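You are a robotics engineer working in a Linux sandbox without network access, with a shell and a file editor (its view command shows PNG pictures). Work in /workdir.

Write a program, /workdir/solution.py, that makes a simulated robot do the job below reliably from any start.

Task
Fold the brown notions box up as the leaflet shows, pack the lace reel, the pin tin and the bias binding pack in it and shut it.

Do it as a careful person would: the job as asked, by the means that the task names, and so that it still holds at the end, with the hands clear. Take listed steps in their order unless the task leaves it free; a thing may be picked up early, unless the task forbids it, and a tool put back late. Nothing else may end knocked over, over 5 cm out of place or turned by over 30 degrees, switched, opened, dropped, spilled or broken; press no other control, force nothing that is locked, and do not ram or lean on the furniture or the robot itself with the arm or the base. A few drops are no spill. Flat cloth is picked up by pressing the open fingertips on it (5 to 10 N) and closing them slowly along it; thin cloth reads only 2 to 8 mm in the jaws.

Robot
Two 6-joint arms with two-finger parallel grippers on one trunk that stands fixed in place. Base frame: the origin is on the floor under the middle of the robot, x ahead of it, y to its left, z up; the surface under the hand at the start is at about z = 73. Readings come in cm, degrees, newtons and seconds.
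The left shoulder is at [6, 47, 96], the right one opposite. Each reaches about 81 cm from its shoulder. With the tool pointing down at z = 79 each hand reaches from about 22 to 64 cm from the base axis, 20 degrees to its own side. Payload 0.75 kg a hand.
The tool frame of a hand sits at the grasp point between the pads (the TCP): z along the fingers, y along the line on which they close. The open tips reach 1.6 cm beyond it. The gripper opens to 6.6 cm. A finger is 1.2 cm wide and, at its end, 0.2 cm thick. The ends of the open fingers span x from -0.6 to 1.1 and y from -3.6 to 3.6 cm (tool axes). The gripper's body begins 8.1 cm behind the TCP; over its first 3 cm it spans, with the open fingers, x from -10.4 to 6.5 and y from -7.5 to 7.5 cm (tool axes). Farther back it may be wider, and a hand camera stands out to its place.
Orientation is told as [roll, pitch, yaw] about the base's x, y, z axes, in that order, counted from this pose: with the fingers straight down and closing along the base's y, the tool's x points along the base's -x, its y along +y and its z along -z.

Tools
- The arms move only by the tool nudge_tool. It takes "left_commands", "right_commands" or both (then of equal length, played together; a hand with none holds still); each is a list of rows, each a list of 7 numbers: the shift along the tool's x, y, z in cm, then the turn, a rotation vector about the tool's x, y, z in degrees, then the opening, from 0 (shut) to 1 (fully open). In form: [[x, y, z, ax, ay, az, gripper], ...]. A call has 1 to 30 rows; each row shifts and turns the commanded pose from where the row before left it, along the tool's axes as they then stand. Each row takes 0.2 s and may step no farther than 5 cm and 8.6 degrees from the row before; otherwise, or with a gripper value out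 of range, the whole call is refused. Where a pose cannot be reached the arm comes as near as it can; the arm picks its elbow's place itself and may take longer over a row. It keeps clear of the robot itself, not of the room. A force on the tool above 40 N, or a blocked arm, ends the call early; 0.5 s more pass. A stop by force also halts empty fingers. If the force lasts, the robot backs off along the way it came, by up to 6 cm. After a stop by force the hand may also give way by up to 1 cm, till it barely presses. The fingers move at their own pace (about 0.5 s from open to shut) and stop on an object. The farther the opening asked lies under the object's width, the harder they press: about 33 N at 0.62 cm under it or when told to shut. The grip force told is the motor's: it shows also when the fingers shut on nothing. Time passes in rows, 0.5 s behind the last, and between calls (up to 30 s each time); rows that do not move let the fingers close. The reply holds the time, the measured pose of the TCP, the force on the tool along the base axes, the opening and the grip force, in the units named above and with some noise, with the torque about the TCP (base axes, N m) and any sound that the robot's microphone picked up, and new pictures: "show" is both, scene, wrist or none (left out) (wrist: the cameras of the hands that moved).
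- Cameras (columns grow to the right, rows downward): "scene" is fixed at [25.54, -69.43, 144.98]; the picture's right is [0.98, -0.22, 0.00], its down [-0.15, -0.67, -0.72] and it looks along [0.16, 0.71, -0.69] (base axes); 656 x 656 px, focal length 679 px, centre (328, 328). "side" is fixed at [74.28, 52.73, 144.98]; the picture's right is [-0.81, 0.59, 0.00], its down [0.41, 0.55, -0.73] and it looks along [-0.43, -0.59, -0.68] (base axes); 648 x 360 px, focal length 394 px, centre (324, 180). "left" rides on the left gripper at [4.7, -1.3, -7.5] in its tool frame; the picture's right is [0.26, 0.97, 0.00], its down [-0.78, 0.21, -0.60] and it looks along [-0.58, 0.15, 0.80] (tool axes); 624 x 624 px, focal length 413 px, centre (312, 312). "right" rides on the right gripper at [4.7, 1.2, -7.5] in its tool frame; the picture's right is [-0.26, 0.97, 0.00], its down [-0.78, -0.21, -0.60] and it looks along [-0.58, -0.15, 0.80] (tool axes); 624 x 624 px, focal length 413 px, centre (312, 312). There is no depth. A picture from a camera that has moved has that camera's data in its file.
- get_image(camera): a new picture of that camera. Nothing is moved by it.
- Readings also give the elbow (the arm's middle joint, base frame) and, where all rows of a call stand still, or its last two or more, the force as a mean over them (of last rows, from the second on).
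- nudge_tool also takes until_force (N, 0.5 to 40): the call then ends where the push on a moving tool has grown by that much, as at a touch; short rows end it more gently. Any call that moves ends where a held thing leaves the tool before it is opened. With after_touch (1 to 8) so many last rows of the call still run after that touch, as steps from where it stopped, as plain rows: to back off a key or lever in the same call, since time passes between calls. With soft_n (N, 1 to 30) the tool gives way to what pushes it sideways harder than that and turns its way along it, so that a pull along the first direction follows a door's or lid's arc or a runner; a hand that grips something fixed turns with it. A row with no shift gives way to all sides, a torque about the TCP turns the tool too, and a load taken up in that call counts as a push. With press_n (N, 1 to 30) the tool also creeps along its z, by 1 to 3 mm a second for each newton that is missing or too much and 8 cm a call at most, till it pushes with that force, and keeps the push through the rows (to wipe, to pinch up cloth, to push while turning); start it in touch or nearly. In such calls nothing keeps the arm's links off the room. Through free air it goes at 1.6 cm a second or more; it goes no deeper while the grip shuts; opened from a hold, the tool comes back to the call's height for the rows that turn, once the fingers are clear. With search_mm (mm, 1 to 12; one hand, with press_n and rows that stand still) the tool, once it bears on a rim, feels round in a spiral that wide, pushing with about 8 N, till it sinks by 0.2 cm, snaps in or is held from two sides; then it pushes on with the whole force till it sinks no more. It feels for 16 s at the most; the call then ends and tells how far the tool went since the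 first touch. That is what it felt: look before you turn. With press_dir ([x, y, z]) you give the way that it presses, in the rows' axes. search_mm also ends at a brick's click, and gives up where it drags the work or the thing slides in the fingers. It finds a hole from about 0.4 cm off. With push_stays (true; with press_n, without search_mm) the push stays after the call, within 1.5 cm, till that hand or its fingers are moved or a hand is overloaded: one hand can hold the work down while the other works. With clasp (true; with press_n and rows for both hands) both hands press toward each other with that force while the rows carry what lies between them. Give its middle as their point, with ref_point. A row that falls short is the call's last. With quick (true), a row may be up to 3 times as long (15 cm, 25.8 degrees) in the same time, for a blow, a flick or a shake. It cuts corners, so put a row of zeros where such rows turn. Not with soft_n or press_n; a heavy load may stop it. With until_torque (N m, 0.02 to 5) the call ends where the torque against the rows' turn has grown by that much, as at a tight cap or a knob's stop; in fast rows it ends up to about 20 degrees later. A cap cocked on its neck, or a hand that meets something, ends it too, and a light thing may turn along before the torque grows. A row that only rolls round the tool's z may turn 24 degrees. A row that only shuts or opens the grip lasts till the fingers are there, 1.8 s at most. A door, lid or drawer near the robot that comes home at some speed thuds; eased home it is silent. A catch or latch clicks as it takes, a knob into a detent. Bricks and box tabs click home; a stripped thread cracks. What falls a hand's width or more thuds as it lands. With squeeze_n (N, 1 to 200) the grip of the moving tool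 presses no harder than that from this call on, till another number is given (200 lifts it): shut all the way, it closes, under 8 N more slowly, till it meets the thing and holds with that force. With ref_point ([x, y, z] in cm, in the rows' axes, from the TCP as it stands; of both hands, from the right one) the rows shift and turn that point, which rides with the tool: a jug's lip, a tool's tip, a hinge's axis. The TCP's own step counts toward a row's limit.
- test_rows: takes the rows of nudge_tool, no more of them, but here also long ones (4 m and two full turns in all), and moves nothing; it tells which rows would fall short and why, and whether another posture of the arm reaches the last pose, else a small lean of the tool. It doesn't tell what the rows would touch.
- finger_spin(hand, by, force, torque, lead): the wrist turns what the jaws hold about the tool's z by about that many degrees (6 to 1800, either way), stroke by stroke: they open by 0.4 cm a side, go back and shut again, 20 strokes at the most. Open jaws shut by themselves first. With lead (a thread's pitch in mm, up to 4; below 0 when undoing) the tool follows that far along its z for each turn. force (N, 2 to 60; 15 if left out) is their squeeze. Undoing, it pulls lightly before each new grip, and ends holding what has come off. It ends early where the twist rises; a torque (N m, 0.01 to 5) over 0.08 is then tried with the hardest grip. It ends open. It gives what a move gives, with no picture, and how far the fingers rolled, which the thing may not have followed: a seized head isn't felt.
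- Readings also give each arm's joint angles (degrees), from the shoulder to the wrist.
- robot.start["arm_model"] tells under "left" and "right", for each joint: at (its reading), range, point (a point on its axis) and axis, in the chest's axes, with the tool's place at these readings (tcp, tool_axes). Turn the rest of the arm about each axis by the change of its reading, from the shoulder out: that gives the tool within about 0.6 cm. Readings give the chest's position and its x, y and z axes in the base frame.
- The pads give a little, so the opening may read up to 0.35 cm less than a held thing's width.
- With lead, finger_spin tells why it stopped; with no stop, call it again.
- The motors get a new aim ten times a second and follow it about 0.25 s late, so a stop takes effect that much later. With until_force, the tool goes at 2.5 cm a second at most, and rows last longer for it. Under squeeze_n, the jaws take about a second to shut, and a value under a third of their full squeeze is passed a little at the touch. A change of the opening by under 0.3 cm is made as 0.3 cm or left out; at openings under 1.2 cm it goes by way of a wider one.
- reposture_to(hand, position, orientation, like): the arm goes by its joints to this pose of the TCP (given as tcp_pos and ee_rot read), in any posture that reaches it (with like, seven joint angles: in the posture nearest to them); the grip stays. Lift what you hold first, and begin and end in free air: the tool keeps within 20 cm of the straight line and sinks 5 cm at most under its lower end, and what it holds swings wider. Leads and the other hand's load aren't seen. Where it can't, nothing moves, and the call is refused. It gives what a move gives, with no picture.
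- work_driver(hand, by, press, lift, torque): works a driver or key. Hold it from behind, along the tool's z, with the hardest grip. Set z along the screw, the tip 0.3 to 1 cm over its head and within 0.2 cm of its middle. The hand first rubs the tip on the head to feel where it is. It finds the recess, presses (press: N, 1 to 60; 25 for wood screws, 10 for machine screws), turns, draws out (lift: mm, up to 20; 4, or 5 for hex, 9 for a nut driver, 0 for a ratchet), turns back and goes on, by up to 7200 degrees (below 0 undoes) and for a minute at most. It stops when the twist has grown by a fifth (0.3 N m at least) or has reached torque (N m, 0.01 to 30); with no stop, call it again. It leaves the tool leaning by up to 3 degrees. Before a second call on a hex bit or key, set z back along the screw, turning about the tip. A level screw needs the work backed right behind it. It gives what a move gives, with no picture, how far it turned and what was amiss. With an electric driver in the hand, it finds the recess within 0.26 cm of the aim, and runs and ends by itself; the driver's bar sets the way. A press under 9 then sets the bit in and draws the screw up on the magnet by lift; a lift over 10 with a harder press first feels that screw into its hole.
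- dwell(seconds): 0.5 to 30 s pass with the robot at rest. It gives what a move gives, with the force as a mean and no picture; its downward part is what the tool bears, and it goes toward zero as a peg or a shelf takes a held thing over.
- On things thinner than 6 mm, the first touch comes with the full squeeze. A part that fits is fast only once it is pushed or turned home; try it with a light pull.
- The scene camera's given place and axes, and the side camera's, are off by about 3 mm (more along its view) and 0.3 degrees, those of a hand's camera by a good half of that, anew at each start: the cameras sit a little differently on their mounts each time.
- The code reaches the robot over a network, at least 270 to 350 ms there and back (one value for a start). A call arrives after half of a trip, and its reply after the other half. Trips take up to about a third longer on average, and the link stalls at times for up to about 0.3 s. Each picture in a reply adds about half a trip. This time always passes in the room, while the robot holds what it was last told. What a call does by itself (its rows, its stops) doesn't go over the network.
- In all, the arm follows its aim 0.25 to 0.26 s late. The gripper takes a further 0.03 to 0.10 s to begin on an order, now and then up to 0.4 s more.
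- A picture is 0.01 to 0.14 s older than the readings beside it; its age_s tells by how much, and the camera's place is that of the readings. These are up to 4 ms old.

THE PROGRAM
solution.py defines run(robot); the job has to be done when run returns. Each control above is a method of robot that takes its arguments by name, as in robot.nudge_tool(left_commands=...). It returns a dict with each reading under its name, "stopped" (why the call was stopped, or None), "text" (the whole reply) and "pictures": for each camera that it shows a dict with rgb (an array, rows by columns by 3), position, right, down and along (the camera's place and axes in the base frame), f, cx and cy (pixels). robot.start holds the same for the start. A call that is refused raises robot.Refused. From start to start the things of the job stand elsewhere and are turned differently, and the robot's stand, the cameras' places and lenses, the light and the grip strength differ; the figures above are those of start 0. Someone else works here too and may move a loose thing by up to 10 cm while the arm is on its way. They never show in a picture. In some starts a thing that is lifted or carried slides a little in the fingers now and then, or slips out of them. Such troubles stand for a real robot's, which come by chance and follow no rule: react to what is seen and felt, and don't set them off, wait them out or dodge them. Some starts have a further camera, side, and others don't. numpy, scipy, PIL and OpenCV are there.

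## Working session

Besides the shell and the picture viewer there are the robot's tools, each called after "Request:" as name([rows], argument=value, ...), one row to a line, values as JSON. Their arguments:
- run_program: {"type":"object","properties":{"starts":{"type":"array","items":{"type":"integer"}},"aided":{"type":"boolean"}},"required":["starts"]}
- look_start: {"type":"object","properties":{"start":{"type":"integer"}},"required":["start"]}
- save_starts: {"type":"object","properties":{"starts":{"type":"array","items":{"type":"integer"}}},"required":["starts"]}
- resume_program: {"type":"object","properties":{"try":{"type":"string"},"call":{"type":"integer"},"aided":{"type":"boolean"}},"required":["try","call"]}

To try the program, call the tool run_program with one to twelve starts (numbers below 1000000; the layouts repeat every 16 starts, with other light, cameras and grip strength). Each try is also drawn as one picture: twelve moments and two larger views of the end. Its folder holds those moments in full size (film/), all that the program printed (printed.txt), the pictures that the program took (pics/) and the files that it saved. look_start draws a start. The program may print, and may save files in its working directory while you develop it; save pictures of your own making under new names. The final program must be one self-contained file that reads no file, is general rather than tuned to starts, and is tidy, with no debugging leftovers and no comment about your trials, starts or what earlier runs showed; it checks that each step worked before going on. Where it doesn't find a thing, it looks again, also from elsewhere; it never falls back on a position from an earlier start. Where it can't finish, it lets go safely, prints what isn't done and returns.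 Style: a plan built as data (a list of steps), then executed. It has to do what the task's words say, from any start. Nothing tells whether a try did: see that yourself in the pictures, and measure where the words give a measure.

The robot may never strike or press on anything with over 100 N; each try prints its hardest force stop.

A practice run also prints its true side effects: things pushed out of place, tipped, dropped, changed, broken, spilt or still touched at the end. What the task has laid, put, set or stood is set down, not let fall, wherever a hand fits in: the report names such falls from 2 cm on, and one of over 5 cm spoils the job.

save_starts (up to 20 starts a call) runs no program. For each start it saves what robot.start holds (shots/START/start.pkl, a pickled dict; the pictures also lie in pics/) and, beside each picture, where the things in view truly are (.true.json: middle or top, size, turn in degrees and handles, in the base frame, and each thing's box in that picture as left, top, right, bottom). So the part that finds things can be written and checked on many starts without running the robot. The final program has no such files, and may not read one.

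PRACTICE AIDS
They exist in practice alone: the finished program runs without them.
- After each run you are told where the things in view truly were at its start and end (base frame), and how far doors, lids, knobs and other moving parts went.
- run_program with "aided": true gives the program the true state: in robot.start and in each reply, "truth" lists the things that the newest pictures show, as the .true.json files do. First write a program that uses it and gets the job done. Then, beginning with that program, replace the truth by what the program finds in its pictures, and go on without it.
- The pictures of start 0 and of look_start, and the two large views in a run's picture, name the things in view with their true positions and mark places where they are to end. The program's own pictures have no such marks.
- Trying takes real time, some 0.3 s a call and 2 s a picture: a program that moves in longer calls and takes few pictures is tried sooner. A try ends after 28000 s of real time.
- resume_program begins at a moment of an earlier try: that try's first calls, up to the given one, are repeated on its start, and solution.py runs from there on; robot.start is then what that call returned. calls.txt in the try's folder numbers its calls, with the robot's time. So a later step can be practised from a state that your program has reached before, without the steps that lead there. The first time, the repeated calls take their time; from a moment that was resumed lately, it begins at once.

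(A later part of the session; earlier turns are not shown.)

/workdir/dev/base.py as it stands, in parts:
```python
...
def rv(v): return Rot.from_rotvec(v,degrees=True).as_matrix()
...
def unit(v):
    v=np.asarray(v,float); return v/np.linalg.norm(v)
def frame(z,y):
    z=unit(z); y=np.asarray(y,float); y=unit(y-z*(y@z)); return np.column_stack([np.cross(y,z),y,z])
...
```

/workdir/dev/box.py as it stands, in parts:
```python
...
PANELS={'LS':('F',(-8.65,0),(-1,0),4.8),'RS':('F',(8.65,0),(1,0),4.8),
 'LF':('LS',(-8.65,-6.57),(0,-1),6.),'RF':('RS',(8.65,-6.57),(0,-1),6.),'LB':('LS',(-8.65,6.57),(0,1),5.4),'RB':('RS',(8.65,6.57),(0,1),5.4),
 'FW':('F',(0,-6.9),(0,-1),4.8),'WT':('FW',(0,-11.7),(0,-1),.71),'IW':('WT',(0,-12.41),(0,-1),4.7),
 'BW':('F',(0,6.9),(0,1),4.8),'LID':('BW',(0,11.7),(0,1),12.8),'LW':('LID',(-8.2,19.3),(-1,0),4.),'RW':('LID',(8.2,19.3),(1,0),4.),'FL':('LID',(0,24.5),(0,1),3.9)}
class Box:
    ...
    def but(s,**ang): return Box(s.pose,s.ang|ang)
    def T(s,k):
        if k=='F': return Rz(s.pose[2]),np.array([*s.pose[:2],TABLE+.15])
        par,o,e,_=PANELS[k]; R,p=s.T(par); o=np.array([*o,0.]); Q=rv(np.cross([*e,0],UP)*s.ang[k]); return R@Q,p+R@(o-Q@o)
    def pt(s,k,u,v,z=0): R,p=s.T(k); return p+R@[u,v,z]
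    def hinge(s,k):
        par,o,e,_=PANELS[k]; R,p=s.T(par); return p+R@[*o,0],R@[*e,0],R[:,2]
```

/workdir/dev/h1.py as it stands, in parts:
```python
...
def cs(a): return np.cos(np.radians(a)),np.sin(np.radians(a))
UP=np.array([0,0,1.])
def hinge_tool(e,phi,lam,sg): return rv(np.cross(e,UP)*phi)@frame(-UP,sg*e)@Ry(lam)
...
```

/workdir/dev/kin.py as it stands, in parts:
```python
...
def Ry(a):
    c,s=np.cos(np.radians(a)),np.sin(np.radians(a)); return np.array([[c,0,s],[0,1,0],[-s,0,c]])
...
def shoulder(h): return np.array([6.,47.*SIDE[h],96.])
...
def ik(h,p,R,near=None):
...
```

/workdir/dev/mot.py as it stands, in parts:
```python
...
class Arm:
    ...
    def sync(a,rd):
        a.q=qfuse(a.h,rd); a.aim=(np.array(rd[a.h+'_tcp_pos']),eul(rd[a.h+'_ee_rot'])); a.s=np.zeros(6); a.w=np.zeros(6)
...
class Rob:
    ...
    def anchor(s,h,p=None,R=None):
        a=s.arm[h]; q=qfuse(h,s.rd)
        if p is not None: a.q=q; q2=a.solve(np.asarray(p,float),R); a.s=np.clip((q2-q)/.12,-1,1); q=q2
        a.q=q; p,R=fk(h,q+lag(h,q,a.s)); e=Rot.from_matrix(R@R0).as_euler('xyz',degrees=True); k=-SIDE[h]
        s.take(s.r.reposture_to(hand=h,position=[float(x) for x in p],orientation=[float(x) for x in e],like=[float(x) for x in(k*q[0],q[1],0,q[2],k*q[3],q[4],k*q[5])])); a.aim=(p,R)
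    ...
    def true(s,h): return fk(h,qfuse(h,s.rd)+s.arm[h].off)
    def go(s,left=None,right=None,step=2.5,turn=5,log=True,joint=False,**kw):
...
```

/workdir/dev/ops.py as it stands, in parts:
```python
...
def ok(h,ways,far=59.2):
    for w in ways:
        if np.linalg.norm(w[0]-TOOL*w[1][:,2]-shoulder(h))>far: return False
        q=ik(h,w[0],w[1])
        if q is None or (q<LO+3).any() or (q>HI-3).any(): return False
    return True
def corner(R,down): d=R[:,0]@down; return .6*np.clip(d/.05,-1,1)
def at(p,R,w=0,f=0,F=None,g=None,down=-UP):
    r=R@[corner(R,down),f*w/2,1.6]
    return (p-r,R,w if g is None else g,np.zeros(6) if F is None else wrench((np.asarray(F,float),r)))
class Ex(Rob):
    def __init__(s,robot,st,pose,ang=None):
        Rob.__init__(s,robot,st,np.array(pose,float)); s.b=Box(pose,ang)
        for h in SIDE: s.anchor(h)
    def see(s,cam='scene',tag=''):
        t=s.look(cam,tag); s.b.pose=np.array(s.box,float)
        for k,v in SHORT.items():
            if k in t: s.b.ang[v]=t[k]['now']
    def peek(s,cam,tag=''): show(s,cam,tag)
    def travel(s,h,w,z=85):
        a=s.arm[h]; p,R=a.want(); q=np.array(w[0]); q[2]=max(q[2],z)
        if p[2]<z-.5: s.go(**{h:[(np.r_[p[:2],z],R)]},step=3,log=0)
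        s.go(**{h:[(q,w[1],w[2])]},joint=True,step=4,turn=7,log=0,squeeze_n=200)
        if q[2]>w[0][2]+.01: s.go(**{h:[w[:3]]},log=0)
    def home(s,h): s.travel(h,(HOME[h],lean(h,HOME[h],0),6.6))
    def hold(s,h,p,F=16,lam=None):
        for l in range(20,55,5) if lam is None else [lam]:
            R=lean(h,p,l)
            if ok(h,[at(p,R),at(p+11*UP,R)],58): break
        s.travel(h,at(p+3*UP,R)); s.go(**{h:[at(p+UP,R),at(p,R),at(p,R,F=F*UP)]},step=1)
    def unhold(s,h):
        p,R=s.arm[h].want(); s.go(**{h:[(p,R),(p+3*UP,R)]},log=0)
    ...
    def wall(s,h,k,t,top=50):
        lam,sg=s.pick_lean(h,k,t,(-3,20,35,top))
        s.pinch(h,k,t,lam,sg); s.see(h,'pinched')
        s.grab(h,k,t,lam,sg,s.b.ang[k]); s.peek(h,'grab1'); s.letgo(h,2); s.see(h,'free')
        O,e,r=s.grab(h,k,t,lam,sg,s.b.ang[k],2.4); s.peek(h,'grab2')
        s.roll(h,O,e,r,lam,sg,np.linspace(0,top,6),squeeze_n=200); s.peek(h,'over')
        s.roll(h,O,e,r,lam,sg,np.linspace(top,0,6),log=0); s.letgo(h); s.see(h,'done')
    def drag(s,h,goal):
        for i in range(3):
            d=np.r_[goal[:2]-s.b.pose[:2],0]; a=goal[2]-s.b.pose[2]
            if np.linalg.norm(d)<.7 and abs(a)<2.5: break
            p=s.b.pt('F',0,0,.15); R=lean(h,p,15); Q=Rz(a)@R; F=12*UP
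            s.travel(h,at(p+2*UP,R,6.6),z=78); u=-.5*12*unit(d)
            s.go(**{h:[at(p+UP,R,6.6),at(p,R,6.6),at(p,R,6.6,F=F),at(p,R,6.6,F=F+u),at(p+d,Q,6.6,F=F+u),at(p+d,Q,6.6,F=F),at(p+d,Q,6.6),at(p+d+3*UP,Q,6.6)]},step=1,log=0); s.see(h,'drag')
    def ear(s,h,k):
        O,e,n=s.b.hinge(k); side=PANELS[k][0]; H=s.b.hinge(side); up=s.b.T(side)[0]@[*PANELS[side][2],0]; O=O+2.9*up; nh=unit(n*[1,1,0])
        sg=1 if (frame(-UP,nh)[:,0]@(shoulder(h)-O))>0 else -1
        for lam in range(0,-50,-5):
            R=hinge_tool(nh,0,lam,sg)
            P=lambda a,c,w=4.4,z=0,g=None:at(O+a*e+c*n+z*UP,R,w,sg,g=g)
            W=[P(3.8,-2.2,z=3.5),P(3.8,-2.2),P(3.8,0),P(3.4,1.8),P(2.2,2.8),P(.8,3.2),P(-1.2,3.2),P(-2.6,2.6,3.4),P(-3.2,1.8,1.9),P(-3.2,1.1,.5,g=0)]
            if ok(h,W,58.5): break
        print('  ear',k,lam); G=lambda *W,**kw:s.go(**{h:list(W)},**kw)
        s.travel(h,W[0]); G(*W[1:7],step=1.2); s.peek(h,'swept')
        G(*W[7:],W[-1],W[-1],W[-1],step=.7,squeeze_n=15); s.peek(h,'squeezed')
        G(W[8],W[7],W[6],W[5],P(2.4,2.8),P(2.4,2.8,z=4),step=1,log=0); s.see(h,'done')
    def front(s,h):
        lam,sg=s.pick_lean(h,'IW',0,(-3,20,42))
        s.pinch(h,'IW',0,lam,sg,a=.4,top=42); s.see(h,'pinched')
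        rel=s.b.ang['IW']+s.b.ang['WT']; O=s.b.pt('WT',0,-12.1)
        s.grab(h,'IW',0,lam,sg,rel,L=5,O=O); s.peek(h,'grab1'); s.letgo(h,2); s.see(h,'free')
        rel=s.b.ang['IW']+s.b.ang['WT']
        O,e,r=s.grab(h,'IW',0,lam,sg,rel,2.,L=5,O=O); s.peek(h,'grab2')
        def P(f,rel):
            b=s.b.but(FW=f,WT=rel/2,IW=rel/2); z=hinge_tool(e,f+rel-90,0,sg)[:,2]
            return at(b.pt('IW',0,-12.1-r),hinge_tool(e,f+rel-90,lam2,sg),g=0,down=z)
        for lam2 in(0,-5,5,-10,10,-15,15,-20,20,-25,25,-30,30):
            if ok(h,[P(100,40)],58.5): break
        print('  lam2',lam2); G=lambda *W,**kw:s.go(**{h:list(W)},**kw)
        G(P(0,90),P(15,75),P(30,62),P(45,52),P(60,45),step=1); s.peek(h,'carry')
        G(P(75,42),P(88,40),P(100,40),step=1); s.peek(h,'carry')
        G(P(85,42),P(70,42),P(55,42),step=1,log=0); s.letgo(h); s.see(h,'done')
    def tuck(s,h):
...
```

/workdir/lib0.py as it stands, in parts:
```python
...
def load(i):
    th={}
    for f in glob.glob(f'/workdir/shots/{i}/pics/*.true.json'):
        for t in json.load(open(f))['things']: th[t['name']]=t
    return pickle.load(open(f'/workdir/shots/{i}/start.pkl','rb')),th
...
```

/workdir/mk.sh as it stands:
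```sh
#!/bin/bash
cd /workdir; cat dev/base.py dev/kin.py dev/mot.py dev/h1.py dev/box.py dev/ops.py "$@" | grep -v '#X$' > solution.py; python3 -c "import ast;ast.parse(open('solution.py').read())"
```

View /workdir/tmp/s.png

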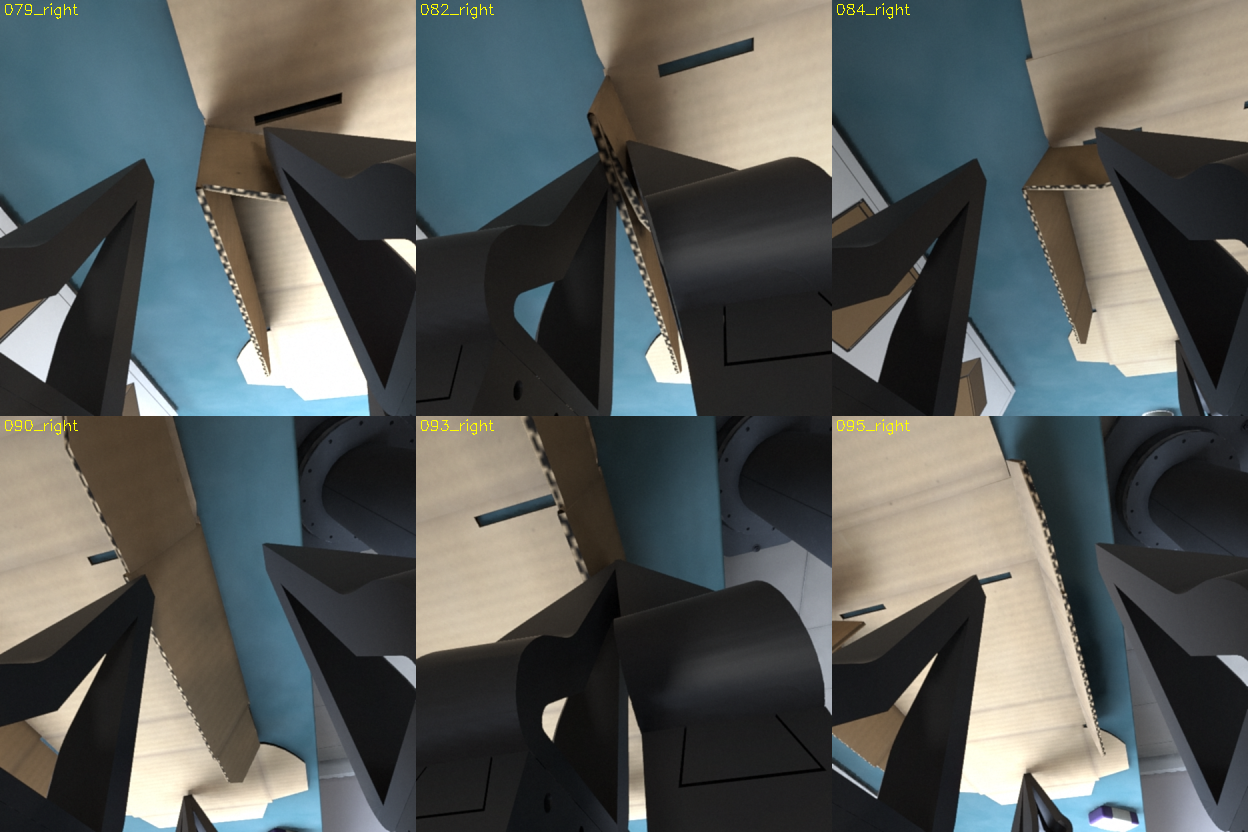

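```bash
cd /workdir && ls shots/15 shots/15/pics && python3 - <<'E'
import json,glob
t=json.load(open(glob.glob('shots/15/pics/*scene.true.json')[0]))
t=t.get('things',t) if isinstance(t,dict) else t
for x in t: print({k:v for k,v in x.items() if k not in('box','box_px','pixels')})
E
cat dev/fit0.py | head -20; cat dev/fitlib.py; cat dev/an3.py
```

```text
shots/15:
pics
start.pkl

shots/15/pics:
000_left.json
000_left.png
000_left.true.json
000_right.json
000_right.png
000_right.true.json
000_scene.json
000_scene.png
000_scene.true.json
000_side.json
000_side.png
000_side.true.json
{'name': 'brown notions box', 'centre': [41.5, -2.1, 73.1], 'size': [17.3, 13.8, 0.3], 'yaw': -1.0, 'tilt': 0, 'foot_top_z': [73.0, 73.3]}
{'name': 'lace reel', 'centre': [56.0, 22.7, 73.9], 'size': [5.2, 5.2, 1.8], 'yaw': -34.0, 'tilt': 0, 'foot_top_z': [73.0, 74.8]}
{'name': 'brown notions box inside', 'top': [41.5, -1.9, 73.3], 'size': [14.6, 10.1], 'yaw': -1.0}
{'name': 'pin tin', 'centre': [41.2, -33.4, 73.9], 'size': [5.0, 5.0, 1.8], 'yaw': -49.0, 'tilt': 0, 'foot_top_z': [73.0, 74.8]}
{'name': 'bias binding pack', 'centre': [62.0, 33.4, 73.8], 'size': [6.8, 4.0, 1.7], 'yaw': 59.0, 'tilt': 0, 'foot_top_z': [73.0, 74.7]}
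{'name': 'brown notions box lid', 'centre': [41.8, 16.0, 73.1], 'moves': 'turns', 'axis': [1.0, -0.02, 0.0], 'pivot': [41.7, 9.6, 73.1], 'now': -0.0, 'shut_open': [90.0, 0.0]}
{'name': 'brown notions box left lid wing', 'centre': [31.8, 16.5, 73.1], 'handles': [[30.5, 17.6, 73.1]], 'moves': 'turns', 'axis': [0.02, 1.0, 0.0], 'pivot': [33.6, 16.2, 73.1], 'now': 0.0, 'shut_open': [90.0, 0.0]}
{'name': 'brown notions box back wall', 'centre': [41.7, 7.2, 73.1], 'moves': 'turns', 'axis': [1.0, -0.02, 0.0], 'pivot': [41.6, 4.8, 73.1], 'now': -0.0, 'shut_open': [90.0, 0.0]}
{'name': 'brown notions box lid flap', 'centre': [42.0, 24.4, 73.1], 'handles': [[42.0, 25.6, 73.1]], 'moves': 'turns', 'axis': [1.0, -0.02, 0.0], 'pivot': [41.9, 22.4, 73.1], 'now': 0.0, 'shut_open': [90.0, 0.0]}
{'name': 'brown notions box left back ear', 'centre': [30.6, 7.4, 73.1], 'handles': [[31.6, 9.4, 73.1]], 'moves': 'turns', 'axis': [1.0, -0.02, 0.0], 'pivot': [30.5, 4.7, 73.1], 'now': 0.0, 'shut_open': [90.0, 0.0]}
{'name': 'brown notions box left front ear', 'centre': [30.3, -11.4, 73.1], 'handles': [[31.2, -13.7, 73.1]], 'moves': 'turns', 'axis': [-1.0, 0.02, 0.0], 'pivot': [30.3, -8.5, 73.1], 'now': -0.0, 'shut_open': [90.0, 0.0]}
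{'name': 'brown notions box right lid wing', 'centre': [51.8, 16.2, 73.1], 'handles': [[53.2, 17.2, 73.1]], 'moves': 'turns', 'axis': [-0.02, -1.0, 0.0], 'pivot': [50.0, 15.9, 73.1], 'now': 0.0, 'shut_open': [90.0, 0.0]}
{'name': 'brown notions box wall top', 'centre': [41.3, -14.2, 73.1], 'moves': 'turns', 'axis': [-1.0, 0.02, 0.0], 'pivot': [41.3, -13.8, 73.1], 'now': -0.0, 'shut_open': [90.0, 0.0]}
{'name': 'brown notions box front wall', 'centre': [41.4, -11.4, 73.1], 'moves': 'turns', 'axis': [-1.0, 0.02, 0.0], 'pivot': [41.4, -9.0, 73.1], 'now': -0.0, 'shut_open': [90.0, 0.0]}
{'name': 'brown notions box inner wall', 'centre': [41.3, -16.9, 73.1], 'handles': [[41.2, -18.4, 73.1]], 'moves': 'turns', 'axis': [-1.0, 0.02, 0.0], 'pivot': [41.3, -14.5, 73.1], 'now': 0.0, 'shut_open': [90.0, 0.0]}
{'name': 'brown notions box left side', 'centre': [30.5, -1.9, 73.1], 'moves': 'turns', 'axis': [0.02, 1.0, 0.0], 'pivot': [32.9, -1.9, 73.1], 'now': 0.0, 'shut_open': [90.0, 0.0]}
import numpy as np,cv2,pickle,sys
from scipy.spatial.transform import Rotation as Rot
from scipy.optimize import least_squares
from scipy.ndimage import map_coordinates
from PIL import Image
np.set_printoptions(precision=2, suppress=True, linewidth=200)
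HALF=[(6.6,28.5),(7.7,24.5),(8.2,24.5),(8.2,23.7),(12.2,22.2),(12.2,16.5),(11.4,14.8),(10.4,13.4),(9.3,12.5),(8.2,12.1),(8.2,11.7),(8.8,11.7),(8.8,12),(12.3,12),(13.3,10.1),(13.3,6.6),(13.45,6.6),(13.45,-6.6),(13.3,-6.6),(13.3,-10.5),(12.3,-12.5),(8.8,-12.5),(8.8,-11.7),(8.3,-11.7),(8.1,-17.1),(6.6,-17.1),(6.4,-17.4),(3.2,-17.4),(3,-17.1)]
def outline(H):
    H=np.array(H); return np.vstack([H,(H*[-1,1])[::-1]])
def samples(O,ds=.3):
    P=[];N=[];I=[]
    for i,(a,b) in enumerate(zip(O,np.roll(O,-1,0))):
        L=np.linalg.norm(b-a)
        if L<.9: continue
        for t in np.arange(.3,L-.25,ds):
            P.append(a+(b-a)*t/L); d=(b-a)/L; N.append([-d[1],d[0]]); I.append(i)
    return np.array(P),np.array(N),np.array(I)
def camT(c):
    R=np.column_stack([c['right'],c['down'],c['along']]); return np.array(c['position'],float),Rot.from_matrix(R).as_matrix()
def pr(c,p,R,P):
from scipy.optimize import least_squares
from scipy.ndimage import map_coordinates
np.set_printoptions(precision=2, suppress=True, linewidth=200)
HALF=[(6.6,28.5),(7.7,24.5),(8.2,24.5),(8.2,23.7),(12.2,22.2),(12.2,16.5),(11.4,14.8),(10.4,13.4),(9.3,12.5),(8.2,12.1),(8.2,11.7),(8.8,11.7),(8.8,12),(12.3,12),(13.3,10.1),(13.3,6.6),(13.45,6.6),(13.45,-6.6),(13.3,-6.6),(13.3,-10.5),(12.3,-12.5),(8.8,-12.5),(8.8,-11.7),(8.3,-11.7),(8.1,-17.1),(6.6,-17.1),(6.4,-17.4),(3.2,-17.4),(3,-17.1)]
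def outline(H):
    H=np.array(H); return np.vstack([H,(H*[-1,1])[::-1]])
def samples(O,ds=.3):
    P=[];N=[];I=[]
    for i,(a,b) in enumerate(zip(O,np.roll(O,-1,0))):
        L=np.linalg.norm(b-a)
        if L<.9: continue
        for t in np.arange(.3,L-.25,ds):
            P.append(a+(b-a)*t/L); d=(b-a)/L; N.append([-d[1],d[0]]); I.append(i)
    return np.array(P),np.array(N),np.array(I)
def camT(c):
    R=np.column_stack([c['right'],c['down'],c['along']]); return np.array(c['position'],float),Rot.from_matrix(R).as_matrix()
def pr(c,p,R,P):
    d=(P-p)@R; return d[...,:2]/d[...,2:]*c['f']+[c['cx']-.5,c['cy']-.5]
def cardness(rgb):
    a=cv2.GaussianBlur(rgb.astype(np.float32),(0,0),.7)
    return (a[...,0]-a[...,1]*.5-a[...,2]*.5)/(a.sum(2)/3+20)
def fit(c,ctr,yaw,H=HALF,z=73.2):
    P,N,I=samples(outline(H)); B=Rot.from_euler('z',yaw,degrees=True).as_matrix()
    W=np.c_[P,np.zeros(len(P))]@B.T+[ctr[0],ctr[1],z]; WN=np.c_[N,np.zeros(len(P))]@B.T
    p0,R0=camT(c); x=np.zeros(6); C=cardness(c['rgb']); G=cv2.GaussianBlur(c['rgb'].astype(np.float32),(0,0),.7)
    def T(x): return p0+x[:3],Rot.from_rotvec(x[3:],degrees=True).as_matrix()@R0
    for rad in(40,25,12,6,4,3):
        q=pr(c,*T(x),W); n=pr(c,*T(x),W+.05*WN)-q; n/=np.linalg.norm(n,axis=1)[:,None]
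        s=np.arange(-rad-5,rad+5.01,.5); S=q[:,None]+n[:,None]*s[None,:,None]
        sm=lambda A:map_coordinates(A,[S[...,1],S[...,0]],order=1,cval=np.nan)
        v=sm(C); gr=sm(G[...,1]-G[...,0]); r=sm(G[...,0])
        k=np.arange(10,len(s)-10); sc=(r[:,k-1]-r[:,k+1]); good=(v[:,k-8]>.05)&(gr[:,k+9]>4)
        sc=np.where(good,np.nan_to_num(sc),0); j=sc.argmax(1); ok=sc.max(1)>5
        e=q+n*s[k][j][:,None]
        f=lambda x:np.r_[((pr(c,*T(x),W[ok])-e[ok])*n[ok]).sum(1),x[:3]/3,x[3:]/8]
        x=least_squares(f,x,loss='cauchy',f_scale=max(.7,rad/6)).x
    res=f(x)[:-6]
    return x,T(x),ok,res,I
import sys;sys.path.insert(0,'dev')
from kin import *;from base import *;from fit0 import *
D=pickle.load(open('tmp/D.pkl','rb'))
def edges(d,H,rad=3):
    c=d['im'];P,N,I=samples(outline(H),.25);B=Rz(d['box'][2])
    W=np.c_[P,np.zeros(len(P))]@B.T+[*d['box'][:2],73.3];WN=np.c_[N,np.zeros(len(P))]@B.T
    q=pr(c,d['p'],d['R'],W);T=np.cross(WN,[0,0,1]);t=pr(c,d['p'],d['R'],W+.05*T)-q;n0=pr(c,d['p'],d['R'],W+.05*WN)-q
    n=np.c_[t[:,1],-t[:,0]];n/=np.linalg.norm(n,axis=1)[:,None];n*=np.sign((n*n0).sum(1))[:,None]
    G=cv2.GaussianBlur(c['rgb'].astype(np.float32),(0,0),.6)
    s=np.arange(-rad-6,rad+6.01,.25);S=q[:,None]+n[:,None]*s[None,:,None]
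    sm=lambda A:map_coordinates(A,[S[...,1],S[...,0]],order=1,cval=np.nan)
    r=sm(G[...,0]);g=sm(G[...,1]);bl=sm(G[...,2]);k=np.arange(24,len(s)-24)
    gr=np.nan_to_num(r[:,k-2]-r[:,k+2]);ok=(r[:,8]-bl[:,8]>10)&(g[:,-1]-r[:,-1]>6)&(gr.max(1)>12)&(((W-d['p'])@d['R'])[:,2]>3)
    w=np.clip(gr-.5*gr.max(1)[:,None],0,None);off=(w*s[k]).sum(1)/(w.sum(1)+1e-9)
    return P[ok],N[ok],I[ok],W[ok],WN[ok],(q+n*off[:,None])[ok],n[ok]
H=np.array(HALF);nH=len(H);O=outline(H);delta=np.zeros(nH*2)
def eid(I): return np.where(I<nH-1,I,np.where(I==nH-1,nH-1,np.where(I==2*nH-1,nH,2*nH-2-I)))
for it in range(4):
    A=[];Y=[]
    for d in D:
        P,N,I,W,WN,e,n=edges(d,H);E=eid(I);W2=W+WN*delta[E][:,None];c=d['im']
        f=lambda x:((pr(c,d['p']+x[:3],rv(x[3:])@d['R'],W2)-e)*n).sum(1)
        r=least_squares(f,np.zeros(6),loss='cauchy',f_scale=.3);x=r.x;res=f(x)
        d['p']=d['p']+x[:3];d['R']=rv(x[3:])@d['R'];d['med']=np.median(abs(res));d['obs']=(W2,e,n,res)
        J=np.array([(f(np.eye(6)[k]*1e-4+x*0)-f(x*0))/1e-4 for k in range(6)]).T
        g=((pr(c,d['p'],d['R'],W2+.01*WN)-pr(c,d['p'],d['R'],W2))*n).sum(1)/.01
        M=np.zeros((len(E),2*nH));M[np.arange(len(E)),E]=g;w=1/np.sqrt(1+(res/.3)**2)
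        J*=w[:,None];M*=w[:,None];Q=np.linalg.qr(J)[0];A.append(M-Q@(Q.T@M));Y.append(-(res*w-Q@(Q.T@(res*w))))
        d['sd']=np.sqrt(np.diag(np.linalg.inv(J.T@J)))*.3
    A=np.vstack(A+[np.eye(2*nH)*10]);Y=np.concatenate(Y+[-delta*10]);delta+=np.linalg.lstsq(A,Y,rcond=None)[0]
    print(np.median([d['med'] for d in D]))
for i in range(nH+1):
    if abs(delta[i])>1e-4: print(O[i if i<nH else -1],O[(i+1) if i<nH else 0],round(delta[i],3),end=' | ')
pickle.dump(D,open('tmp/D2.pkl','wb'))
print()
# error model
def grav(h,q):
    p,R,P,A=chain(h,q);ms=[(1,(P[1]+P[2])/2,.8),(2,(P[2]+P[4])/2,.7),(4,P[4]+R[:,2]*7,.9)];t=np.zeros(6)
    for j in range(6):
        for k,c,m in ms:
            if j<=k or k==4: t[j]+=np.cross((c-P[j])/100,[0,0,-9.81*m])@A[j]
    return t
for d in D:
    h=d['h'];d['q']=qread(h,d['rd']);p0,Rc=camT(d['im']);d['T0']=(p0,Rc);d['g']=grav(h,d['q']);d['e']=ik(h,*d['cmd'])-d['q']
def resid(G,x,use):
    out=[]
    for d in G:
        h=d['h'];dq=x[:6].copy()
        if use>0: dq+=x[12:18]*d['g']
        if use>1: dq+=x[18:24]*np.tanh(d['g']/.1)
        p,R=fk(h,d['q']);p2,R2=fk(h,d['q']+dq);p0,Rc=d['T0']
        pc=p2+R2@(R.T@(p0-p)+x[6:9]);Rc2=R2@rv(x[9:12])@R.T@Rc
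        W,e,n,res=d['obs'];k=abs(res)<.6
        out.append(((pr(d['im'],pc,Rc2,W[k])-e[k])*n[k]).sum(1)[::4])
    return out
for st in(4,9):
  for h in SIDE:
    G=[d for d in D if d['st']==st and d['h']==h and d['med']<.3]
    for use in(0,1,2):
        r=least_squares(lambda x:np.r_[np.concatenate(resid(G,x,use)),x[:6]/1,x[6:9]/.07,x[9:12]/.07,x[12:]*1],np.zeros(24),loss='soft_l1');x=r.x
        print(st,h,len(G),use,'rms',np.array([np.sqrt(np.mean(a*a)) for a in resid(G,x,use)]).round(1) if use else '','\n   off',x[:6],'cam',x[6:12],'sag',x[12:18],'play',x[18:24])
```

```bash
cd /workdir && cat > dev/e14.py <<'E'
def ear2(s,h,k):
    O,e,n=s.b.hinge(k); side=PANELS[k][0]; up=s.b.T(side)[0]@[*PANELS[side][2],0]; O=O+2.0*up; nh=unit(n*[1,1,0])
    sg=1 if (frame(-UP,nh)[:,0]@(shoulder(h)-O))>0 else -1
    R=hinge_tool(nh,0,0,sg); G=lambda *W,**kw:s.go(**{h:list(W)},**kw)
    R1=rv(np.cross(UP,-nh)*10)@R
    P=lambda a,c,w=6.6,z=0,g=None:at(O+a*e+c*n+z*UP,R1,w,-sg,g=g)
    s.travel(h,P(4.8,-1.5,z=4)); G(P(4.8,-1.5),P(4.8,-.15)); s.peek(h,'0')
    for a,c in((4.8,.4),(4.7,.9),(4.5,1.6),(4.1,2.4),(3.4,3.2),(2.4,3.9)):
        G(P(a,c),step=1); s.peek(h,f'{a} {c}')
    G(P(4.1,2.4),P(4.8,.4),P(4.8,.4,z=4)); s.see(h,'free')
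def run(robot):
    b=Ex(robot,9,[41.3,-11.2,0],dict(LS=75,RS=70,RF=91))
    ear2(b,'right','LF')
E
sed -i 's/        for h in SIDE: s.anchor(h)/        for h in hands: s.anchor(h)/; s/def __init__(s,robot,st,pose,ang=None):/def __init__(s,robot,st,pose,ang=None,hands=SIDE):/' dev/ops.py
sed -i 's/RF=91))/RF=91),["right"])/' dev/e14.py; ./mk.sh dev/e14.py; grep -n "t=1[01]\|#" runs/021_start9/calls.txt | head -3
```

```text
(no output)
```

Request:
resume_program(try="021_start9", call=66, aided=true)

```text
start 9: the program ran to its end; ended at 149 s after 20 calls; force stops 0; side effects: notions box lid is still touched; picture: runs/022_start9/film.png
truly, at the start (base frame, cm): brown notions box middle [44.6, -11.6, 73.1], turned 3.0 degrees; lace reel middle [44.2, 34.4, 73.9], turned -4.0 degrees; brown notions box inside top [44.6, -11.4, 73.3], turned 3.0 degrees; pin tin middle [34.6, -34.6, 73.9], turned 95.0 degrees; bias binding pack middle [32.8, 25.2, 73.8], turned -43.0 degrees; brown notions box left front ear middle [34.0, -21.6, 73.1], turned to -0.0 degrees (shut 90.0, open 0.0); brown notions box left side middle [33.5, -12.1, 73.1], turned to 0.0 degrees (shut 90.0, open 0.0); brown notions box front wall middle [45.0, -20.9, 73.1], turned to -0.0 degrees (shut 90.0, open 0.0); brown notions box wall top middle [45.1, -23.6, 73.1], turned to -0.0 degrees (shut 90.0, open 0.0); brown notions box inner wall middle [45.3, -26.3, 73.1], turned to 0.0 degrees (shut 90.0, open 0.0); brown notions box lid flap middle [43.4, 14.9, 73.1], turned to 0.0 degrees (shut 90.0, open 0.0); brown notions box left back ear middle [33.1, -2.8, 73.1], turned to 0.0 degrees (shut 90.0, open 0.0); brown notions box back wall middle [44.2, -2.3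, 73.1], turned to -0.0 degrees (shut 90.0, open 0.0); brown notions box left lid wing middle [33.8, 6.4, 73.1], turned to 0.0 degrees (shut 90.0, open 0.0); brown notions box lid middle [43.8, 6.5, 73.1], turned to -0.0 degrees (shut 90.0, open 0.0); brown notions box right front ear middle [56.1, -20.6, 73.1], turned to -0.0 degrees (shut 90.0, open 0.0)
truly, at the end (base frame, cm): brown notions box middle [41.3, -11.3, 73.2], turned 0.0 degrees; lace reel middle [44.2, 34.4, 73.9], turned -4.0 degrees; brown notions box inside top [41.3, -11.1, 73.3], turned 0.0 degrees; pin tin middle [34.6, -34.6, 73.9], turned 95.0 degrees; bias binding pack middle [32.8, 25.2, 73.8], turned -43.0 degrees; brown notions box lid middle [41.5, 6.9, 73.1], turned to 0.0 degrees (shut 90.0, open 0.0); brown notions box left front ear middle [33.4, -20.3, 75.9], turned to 30.4 degrees (shut 90.0, open 0.0); brown notions box lid flap middle [41.5, 15.2, 73.1], turned to 0.1 degrees (shut 90.0, open 0.0); brown notions box wall top middle [41.2, -23.3, 73.2], turned to 0.0 degrees (shut 90.0, open 0.0); brown notions box left lid wing middle [31.5, 7.2, 73.2], turned to 0.1 degrees (shut 90.0, open 0.0); brown notions box right lid wing middle [51.5, 7.1, 73.2], turned to 0.1 degrees (shut 90.0, open 0.0); brown notions box front wall middle [41.2, -20.6, 73.2], turned to 0.0 degrees (shut 90.0, open 0.0); brown notions box inner wall middle [41.2, -26.0, 73.2], turned to 0.0 degrees (shut 90.0, open 0.0); brown notions box back wall middle [41.4, -1.9, 73.1], turned to -0.0 degrees (shut 90.0, open 0.0); brown notions box left side middle [32.0, -11.2, 75.5], turned to 74.9 degrees (shut 90.0, open 0.0); brown notions box left back ear middle [32.1, -1.9, 75.4], turned to -1.1 degrees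 (shut 90.0, open 0.0)
truly, parts that move: brown notions box left front ear turns from 90 (shut) to 0 (open) degrees: -0 at the start, -5 to 63.5 on the way, 30.4 at the end; brown notions box left side turns from 90 (shut) to 0 (open) degrees: 0 at the start, 0 to 139 on the way, 74.9 at the end; brown notions box front wall turns from 90 (shut) to 0 (open) degrees: -0 at the start, -1.8 to 0.1 on the way, 0 at the end; brown notions box wall top turns from 90 (shut) to 0 (open) degrees: -0 at the start, -0 to -0 on the way, 0 at the end; brown notions box inner wall turns from 90 (shut) to 0 (open) degrees: 0 at the start, 0 to 0 on the way, 0 at the end; brown notions box lid flap turns from 90 (shut) to 0 (open) degrees: 0 at the start, 0 to 0.1 on the way, 0.1 at the end; brown notions box left back ear turns from 90 (shut) to 0 (open) degrees: 0 at the start, -5.3 to 0.8 on the way, -1.1 at the end; brown notions box back wall turns from 90 (shut) to 0 (open) degrees: -0 at the start, -3.4 to 2.4 on the way, -0 at the end
#5 t=137 r e=[-0.08 -0.11 -0.16] er=[-0.3  0.2 -0.1] F=[-5. -5.  3.] w=6.55 g=0.0
   0 [6] [41.3, -11.3, 73.2] 0.0 0 LS=75 RF=91
#7 t=138 r e=[-0.13  0.   -0.16] er=[-0.4  0.2  0.2] F=[-6. -5.  2.] w=6.55 g=0.0
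   4.8 0.4 [8] [41.3, -11.3, 73.2] 0.0 0 LS=75 LF=6 RF=91
#9 t=140 r e=[-0.21 -0.07 -0.21] er=[-0.5  0.3  0.2] F=[-6. -5.  3.] w=6.58 g=0.3
   4.7 0.9 [10] [41.3, -11.3, 73.2] 0.0 0 LS=76 LF=10 RF=91
#11 t=141 r e=[-0.22 -0.11 -0.18] er=[-0.6  0.3  0.2] F=[-6. -6.  3.] w=6.58 g=0.8
   4.5 1.6 [12] [41.3, -11.3, 73.2] 0.0 0 LS=80 LF=16 RF=91
#13 t=143 r e=[-0.16 -0.21 -0.15] er=[-0.7  0.3  0.1] F=[-7. -5.  2.] w=6.58 g=0.6
   4.1 2.4 [14] [41.3, -11.3, 73.3] 0.0 1 LS=82 LF=27 RF=91 BW=1
#15 t=145 r e=[-0.07 -0.24 -0.14] er=[-0.3  0.5  0.4] F=[-7. -5.  3.] w=6.55 g=0.3
   3.4 3.2 [16] [41.3, -11.3, 73.3] 0.0 2 LS=83 LF=44 RF=91 BW=2
#17 t=146 r e=[-0.   -0.27 -0.15] er=[-0.3  0.3  0.2] F=[-6. -6.  2.] w=6.55 g=0.1
   2.4 3.9 [18] [41.3, -11.3, 73.4] 0.0 2 LS=83 LF=64 RF=91 BW=2
#19 t=148 r e=[-0.12  0.05 -0.08] er=[-0.1 -0.1 -0.2] F=[ 1.  1. -7.] w=6.55 g=0.0
   free [20] [41.3, -11.3, 73.2] 0.0 0 LS=75 LF=30 LB=-1
```

```bash
cd /workdir && python3 - <<'E'
s=open('dev/ops.py').read()
s=s.replace('''def at(p,R,w=0,f=0,F=None,g=None,down=-UP):
    r=R@[corner(R,down),f*w/2,1.6]''','''def at(p,R,w=0,f=0,F=None,g=None,down=-UP,xc=None):
    r=R@[corner(R,down) if xc is None else xc,f*w/2,1.6]''')
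i=s.index('    def ear(s,h,k):'); j=s.index('    def front(s,h):')
s=s[:i]+'''    def ear(s,h,k):
        side=PANELS[k][0]; b=s.b.but(**{side:80}); O,e,n=b.hinge(k); up=b.T(side)[0]@[*PANELS[side][2],0]; O=O+2.0*up
        sg=1 if frame(-up,n)[:,0]@e>0 else -1
        for lam in range(0,-50,-5):
            R=frame(-up,sg*n)@Ry(lam)
            B=lambda a,c,w=3.6,z=0:at(O+a*e+c*n+z*UP,R,w,-sg,xc=-.6)
            A=lambda a,c,w=4.6,z=0,g=None:at(O+a*e+c*n+z*UP,R,w,sg,g=g,xc=-.6)
            W1=[B(4,-1.8,5,z=4),B(4,-1.8,5),B(4,0,5),B(3.7,1.6,4.5),B(3,2.7,4),B(1.8,3.5),B(.2,3.7),B(-1,3.5)]
            W2=[B(-1,3.5,1.3),B(-1,3.5,1.3),A(.2,4.2,1.3),A(.4,3.3,1.3),A(.4,3.3),A(.4,3.3)]
            W3=[A(-1.6,3.1),A(-3,2.4,3.6),A(-3.6,1.6,2.2),A(-3.6,.7,.6,g=0)]
            if ok(h,W1+W2+W3,58.5): break
        print('  ear',k,lam); G=lambda *W,**kw:s.go(**{h:list(W)},**kw)
        s.travel(h,W1[0]); G(*W1[1:],step=1.2); s.peek(h,'turned')
        G(*W2,step=1); s.peek(h,'swapped')
        G(*W3,*[W3[-1]]*3,step=.7,squeeze_n=15); s.peek(h,'squeezed')
        G(W3[2],W3[1],W3[0],A(.4,3.3),A(1.6,3.2),A(1.6,3.2,z=4.5),step=1,log=0); s.see(h,'done')
'''+s[j:]
open('dev/ops.py','w').write(s)
E
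cat > dev/e14.py <<'E'
def run(robot):
    b=Ex(robot,9,[41.3,-11.3,-.5],dict(LS=75,RS=74),['right'])
    b.arm['left'].sync(b.rd)
    b.ear('right','RF'); b.ear('right','LF'); b.home('right')
    b.hold('right',b.b.pt('FW',0,-11,.15))
    b.anchor('left'); b.unhold('left')
    b.ear('left','RB'); b.ear('left','LB'); b.home('left')
    b.hold('left',b.b.pt('LID',0,20,.15)); b.unhold('right'); b.home('right'); b.see()
    b.front('right'); b.see(); b.tuck('right'); b.home('right'); b.see()
E
./mk.sh dev/e14.py
```

```text
(no output)
```

Request:
resume_program(try="021_start9", call=57, aided=true)

```text
start 9: the program crashed; ended at 178 s after 35 calls; force stops 0; side effects: notions box front is still touched; notions box right back ear is still touched; picture: runs/023_start9/film.png
truly, at the start (base frame, cm): brown notions box middle [44.6, -11.6, 73.1], turned 3.0 degrees; lace reel middle [44.2, 34.4, 73.9], turned -4.0 degrees; brown notions box inside top [44.6, -11.4, 73.3], turned 3.0 degrees; pin tin middle [34.6, -34.6, 73.9], turned 95.0 degrees; bias binding pack middle [32.8, 25.2, 73.8], turned -43.0 degrees; brown notions box left front ear middle [34.0, -21.6, 73.1], turned to -0.0 degrees (shut 90.0, open 0.0); brown notions box left side middle [33.5, -12.1, 73.1], turned to 0.0 degrees (shut 90.0, open 0.0); brown notions box front wall middle [45.0, -20.9, 73.1], turned to -0.0 degrees (shut 90.0, open 0.0); brown notions box wall top middle [45.1, -23.6, 73.1], turned to -0.0 degrees (shut 90.0, open 0.0); brown notions box inner wall middle [45.3, -26.3, 73.1], turned to 0.0 degrees (shut 90.0, open 0.0); brown notions box lid flap middle [43.4, 14.9, 73.1], turned to 0.0 degrees (shut 90.0, open 0.0); brown notions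 box left back ear middle [33.1, -2.8, 73.1], turned to 0.0 degrees (shut 90.0, open 0.0); brown notions box back wall middle [44.2, -2.3, 73.1], turned to -0.0 degrees (shut 90.0, open 0.0); brown notions box left lid wing middle [33.8, 6.4, 73.1], turned to 0.0 degrees (shut 90.0, open 0.0); brown notions box lid middle [43.8, 6.5, 73.1], turned to -0.0 degrees (shut 90.0, open 0.0); brown notions box right front ear middle [56.1, -20.6, 73.1], turned to -0.0 degrees (shut 90.0, open 0.0)
truly, at the end (base frame, cm): brown notions box middle [42.5, -9.4, 73.2], turned -2.0 degrees; lace reel middle [44.2, 34.4, 73.9], turned -4.0 degrees; brown notions box inside top [42.5, -9.2, 73.3], turned -2.0 degrees; pin tin middle [34.6, -34.6, 73.9], turned 95.0 degrees; bias binding pack middle [32.8, 25.2, 73.8], turned -43.0 degrees; brown notions box wall top middle [42.1, -21.4, 73.1], turned to 0.6 degrees (shut 90.0, open 0.0); brown notions box front wall middle [42.2, -18.7, 73.1], turned to -0.1 degrees (shut 90.0, open 0.0); brown notions box right back ear middle [49.6, -3.4, 76.3], turned to 98.6 degrees (shut 90.0, open 0.0); brown notions box inner wall middle [42.0, -24.1, 73.2], turned to 0.0 degrees (shut 90.0, open 0.0); brown notions box back wall middle [42.8, 0.0, 73.2], turned to -0.1 degrees (shut 90.0, open 0.0); brown notions box right front ear middle [49.1, -17.3, 76.3], turned to 66.7 degrees (shut 90.0, open 0.0); brown notions box left front ear middle [34.7, -16.8, 76.6], turned to 67.4 degrees (shut 90.0, open 0.0); brown notions box right side middle [51.9, -9.7, 75.4], turned to 71.7 degrees (shut 90.0, open 0.0); brown notions box lid middle [43.1, 8.8, 73.2], turned to 0.0 degrees (shut 90.0, open 0.0); brown notions box right lid wing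 middle [53.1, 8.7, 73.2], turned to 0.1 degrees (shut 90.0, open 0.0); brown notions box left back ear middle [32.9, 0.2, 75.2], turned to -1.1 degrees (shut 90.0, open 0.0)
truly, parts that move: brown notions box left front ear turns from 90 (shut) to 0 (open) degrees: -0 at the start, -5 to 123.9 on the way, 67.4 at the end; brown notions box left side turns from 90 (shut) to 0 (open) degrees: 0 at the start, 0 to 139 on the way, 58.9 at the end; brown notions box front wall turns from 90 (shut) to 0 (open) degrees: -0 at the start, -0.1 to 0.1 on the way, -0.1 at the end; brown notions box wall top turns from 90 (shut) to 0 (open) degrees: -0 at the start, -0 to 0.6 on the way, 0.6 at the end; brown notions box inner wall turns from 90 (shut) to 0 (open) degrees: 0 at the start, 0 to 0 on the way, 0 at the end; brown notions box lid flap turns from 90 (shut) to 0 (open) degrees: 0 at the start, 0 to 0.1 on the way, 0.1 at the end; brown notions box left back ear turns from 90 (shut) to 0 (open) degrees: 0 at the start, -5.3 to 0.8 on the way, -1.1 at the end; brown notions box back wall turns from 90 (shut) to 0 (open) degrees: -0 at the start, -3.4 to 0.6 on the way, -0.1 at the end
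 -0.51  0.04] er=[-0.4  0.1 -0.7] F=[-10.  -8.   3.] w=3.61 g=0.0
   turned [6] [41.3, -11.3, 73.1] -1.0 0 RS=78 LF=-1 RF=116
#7 t=126 r e=[-0.16 -0.07 -0.03] er=[-0.2 -0.   0. ] F=[-12.  -6.   3.] w=4.63 g=0.0
   swapped [8] [41.3, -11.3, 73.2] -1.0 0 RS=58 RF=94 LB=-1
#9 t=130 r e=[ 2.06 -3.5   0.07] er=[-1.2 -0.4 -3.5] F=[-13. -19.   6.] w=0.0 g=22.9
   squeezed [10] [41.7, -11.1, 73.1] 1.0 0 RS=65 RF=113 LB=-1
   done [12] [41.8, -11.1, 73.2] 1.0 0 RS=71 RF=67 LB=-1
  ear LF 0
#16 t=144 r e=[ 0.15 -0.32 -0.05] er=[-0.2  0.1  0.1] F=[-6. -7.  4.] w=3.56 g=0.0
   turned [17] [41.8, -11.1, 73.1] 1.0 0 LS=83 LF=124 RF=67
#18 t=147 r e=[ 0.16 -0.23 -0.06] er=[-0.1  0.1 -0.2] F=[ 6.  6. -5.] w=4.55 g=0.2
   swapped [19] [41.8, -11.1, 73.2] 1.0 0 LS=55 LF=96 RB=-1
#20 t=151 r e=[ 0.23 -2.46 -0.41] er=[-3.3  1.3  0.5] F=[-11. -24.  16.] w=0.78 g=4.5
   squeezed [21] [42.9, -9.4, 73.2] -1.0 0 LS=60 LF=120 RB=-1
   done [23] [42.5, -9.4, 73.2] -2.0 0 LS=59 LF=67 RB=-1
#28 t=165 r e=[-0.23 -0.12  0.03] er=[-0.2  0.3 -0. ] F=[-10.  -9.  32.] w=0.0 g=23.0
  ear RB -45
#34 t=178 l e=[ 0.14  0.36 -0.19] er=[0.6 0.2 0.2] F=[-14.  12.   5.] w=3.59 g=0.1
   turned [35] [42.5, -9.4, 73.2] -2.0 0 RS=72 LF=67 RF=67 LB=-1 RB=99
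Traceback (most recent call last):
  File "solution.py", line 325, in run
    b.ear('left','RB'); b.ear('left','LB'); b.home('left')
    ~~~~~^^^^^^^^^^^^^
  File "solution.py", line 290, in ear
    G(*W2,step=1); s.peek(h,'swapped')
    ~^^^^^^^^^^^^
  File "solution.py", line 288, in <lambda>
    print('  ear',k,lam); G=lambda *W,**kw:s.go(**{h:list(W)},**kw)
                                           ~~~~^^^^^^^^^^^^^^^^^^^^
  File "solution.py", line 146, in go
    a=s.arm[h]; rows[h].append(a.row(q1+(q2-q1)*k/n if joint else a.solve(p+(p2-p)*k/n,R@rv(d*k/n)),g,w1+(w2-w1)*k/n))
                                                                  ~~~~~~~^^^^^^^^^^^^^^^^^^^^^^^^^^
  File "solution.py", line 115, in solve
    if q is None or (q<LO+1).any() or (q>HI-1).any() or q[2]<20: raise RuntimeError(f'unreachable {a.h} {p} {q}')
                                                                 ^^^^^^^^^^^^^^^^^^^^^^^^^^^^^^^^^^^^^^^^^^^^^^^^
RuntimeError: unreachable left [50.1  -1.12 76.13] [-35.95  69.23  42.34 -50.51  57.99  75.87]
```

```bash
cd /workdir && python3 - <<'E'
s=open('dev/ops.py').read()
i=s.index('    def ear(s,h,k):'); j=s.index('    def front(s,h):')
s=s[:i]+'''    def ear(s,h,k,top=152):
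        side=PANELS[k][0]; su=PANELS[side][2][0]; ev=PANELS[k][2][1]
        def P(f,g=0,z=0,th=86):
            b=s.b.but(**{side:th,k:f}); R,_=b.T(k); p=b.pt(k,su*(8.65+2.7),ev*(6.57+4.3))
            return at(p+z*UP,frame(-su*R[:,0],sg*R[:,2]),g=g,xc=0)
        best=None
        for sg in(1,-1):
            Q=[ik(h,*P(f)[:2]) for f in range(0,top+1,8)]
            if any(q is None for q in Q): raise RuntimeError('ear far')
            Q=np.array(Q)
            if np.abs(np.diff(Q[:,5])).max()<90 and np.abs(Q[:,5]).max()<170:
                sc=P(0)[1][:,0]@s.b.hinge(k)[1]
                if best is None or sc>best[0]: best=(sc,sg)
        sg=best[1]; print('  ear',k,best); G=lambda *W,**kw:s.go(**{h:list(W)},**kw)
        s.travel(h,P(0,4.5,4),z=83); G(P(0,4.5),*[P(0)]*4,step=1.5,log=0); s.peek(h,'held')
        G(*[P(f) for f in np.linspace(0,top,20)],turn=8.1); s.peek(h,'turned')
        G(*[P(f,th=83) for f in np.linspace(top,92,9)],*[P(92,2.5,th=83)]*3,P(92,2.5,4,th=83),turn=8,log=0); s.see(h,'done')
    def move(s,h,p,yaw,q,yaw2=None,w=4):
        def RR(p,y):
            d=np.r_[cs(y),0]; sg=1 if frame(-UP,d)[:,0]@(shoulder(h)-p)>0 else -1
            for lam in range(0,-50,-5):
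                R=frame(-UP,sg*d)@Ry(lam)
                if ok(h,[at(p,R),at(p+9*UP,R)],58): return R
        R=RR(p,yaw); R2=RR(q,yaw if yaw2 is None else yaw2); G=lambda *W,**kw:s.go(**{h:list(W)},**kw)
        s.travel(h,at(p+3*UP,R,g=6.6)); G(at(p,R,g=6.6),step=1); G(*[at(p,R)]*7,at(p+7*UP,R),squeeze_n=10)
        G(at(q+7*UP,R2),at(q+UP,R2),at(q,R2),at(q,R2),*[at(q,R2,g=w+1)]*3,at(q+7*UP,R2,g=w+1)); s.peek(h)
'''+s[j:]
open('dev/ops.py','w').write(s)
E
cat > dev/e14.py <<'E'
def run(robot):
    b=Ex(robot,9,[44.59,-11.59,2.57])
    b.move('left',np.array([32.8,25.2,73.4]),47,np.array([34,37,73.45]))
    b.home('left')
    b.drag('right',np.array([38.5,-1,0])); b.home('right')
    b.hold('left',b.b.pt('LID',0,20,.15))
    b.wall('right','RS',3,52); b.wall('right','LS',-3,52)
    b.ear('right','RF'); b.ear('right','LF'); b.home('right')
    b.hold('right',b.b.pt('FW',0,-11,.15)); b.unhold('left')
    b.ear('left','RB'); b.ear('left','LB'); b.home('left')
    b.hold('left',b.b.pt('LID',0,20,.15)); b.unhold('right'); b.home('right'); b.see()
    b.front('right'); b.see(); b.tuck('right'); b.home('right'); b.see()
E
./mk.sh dev/e14.py
```

```text
(no output)
```

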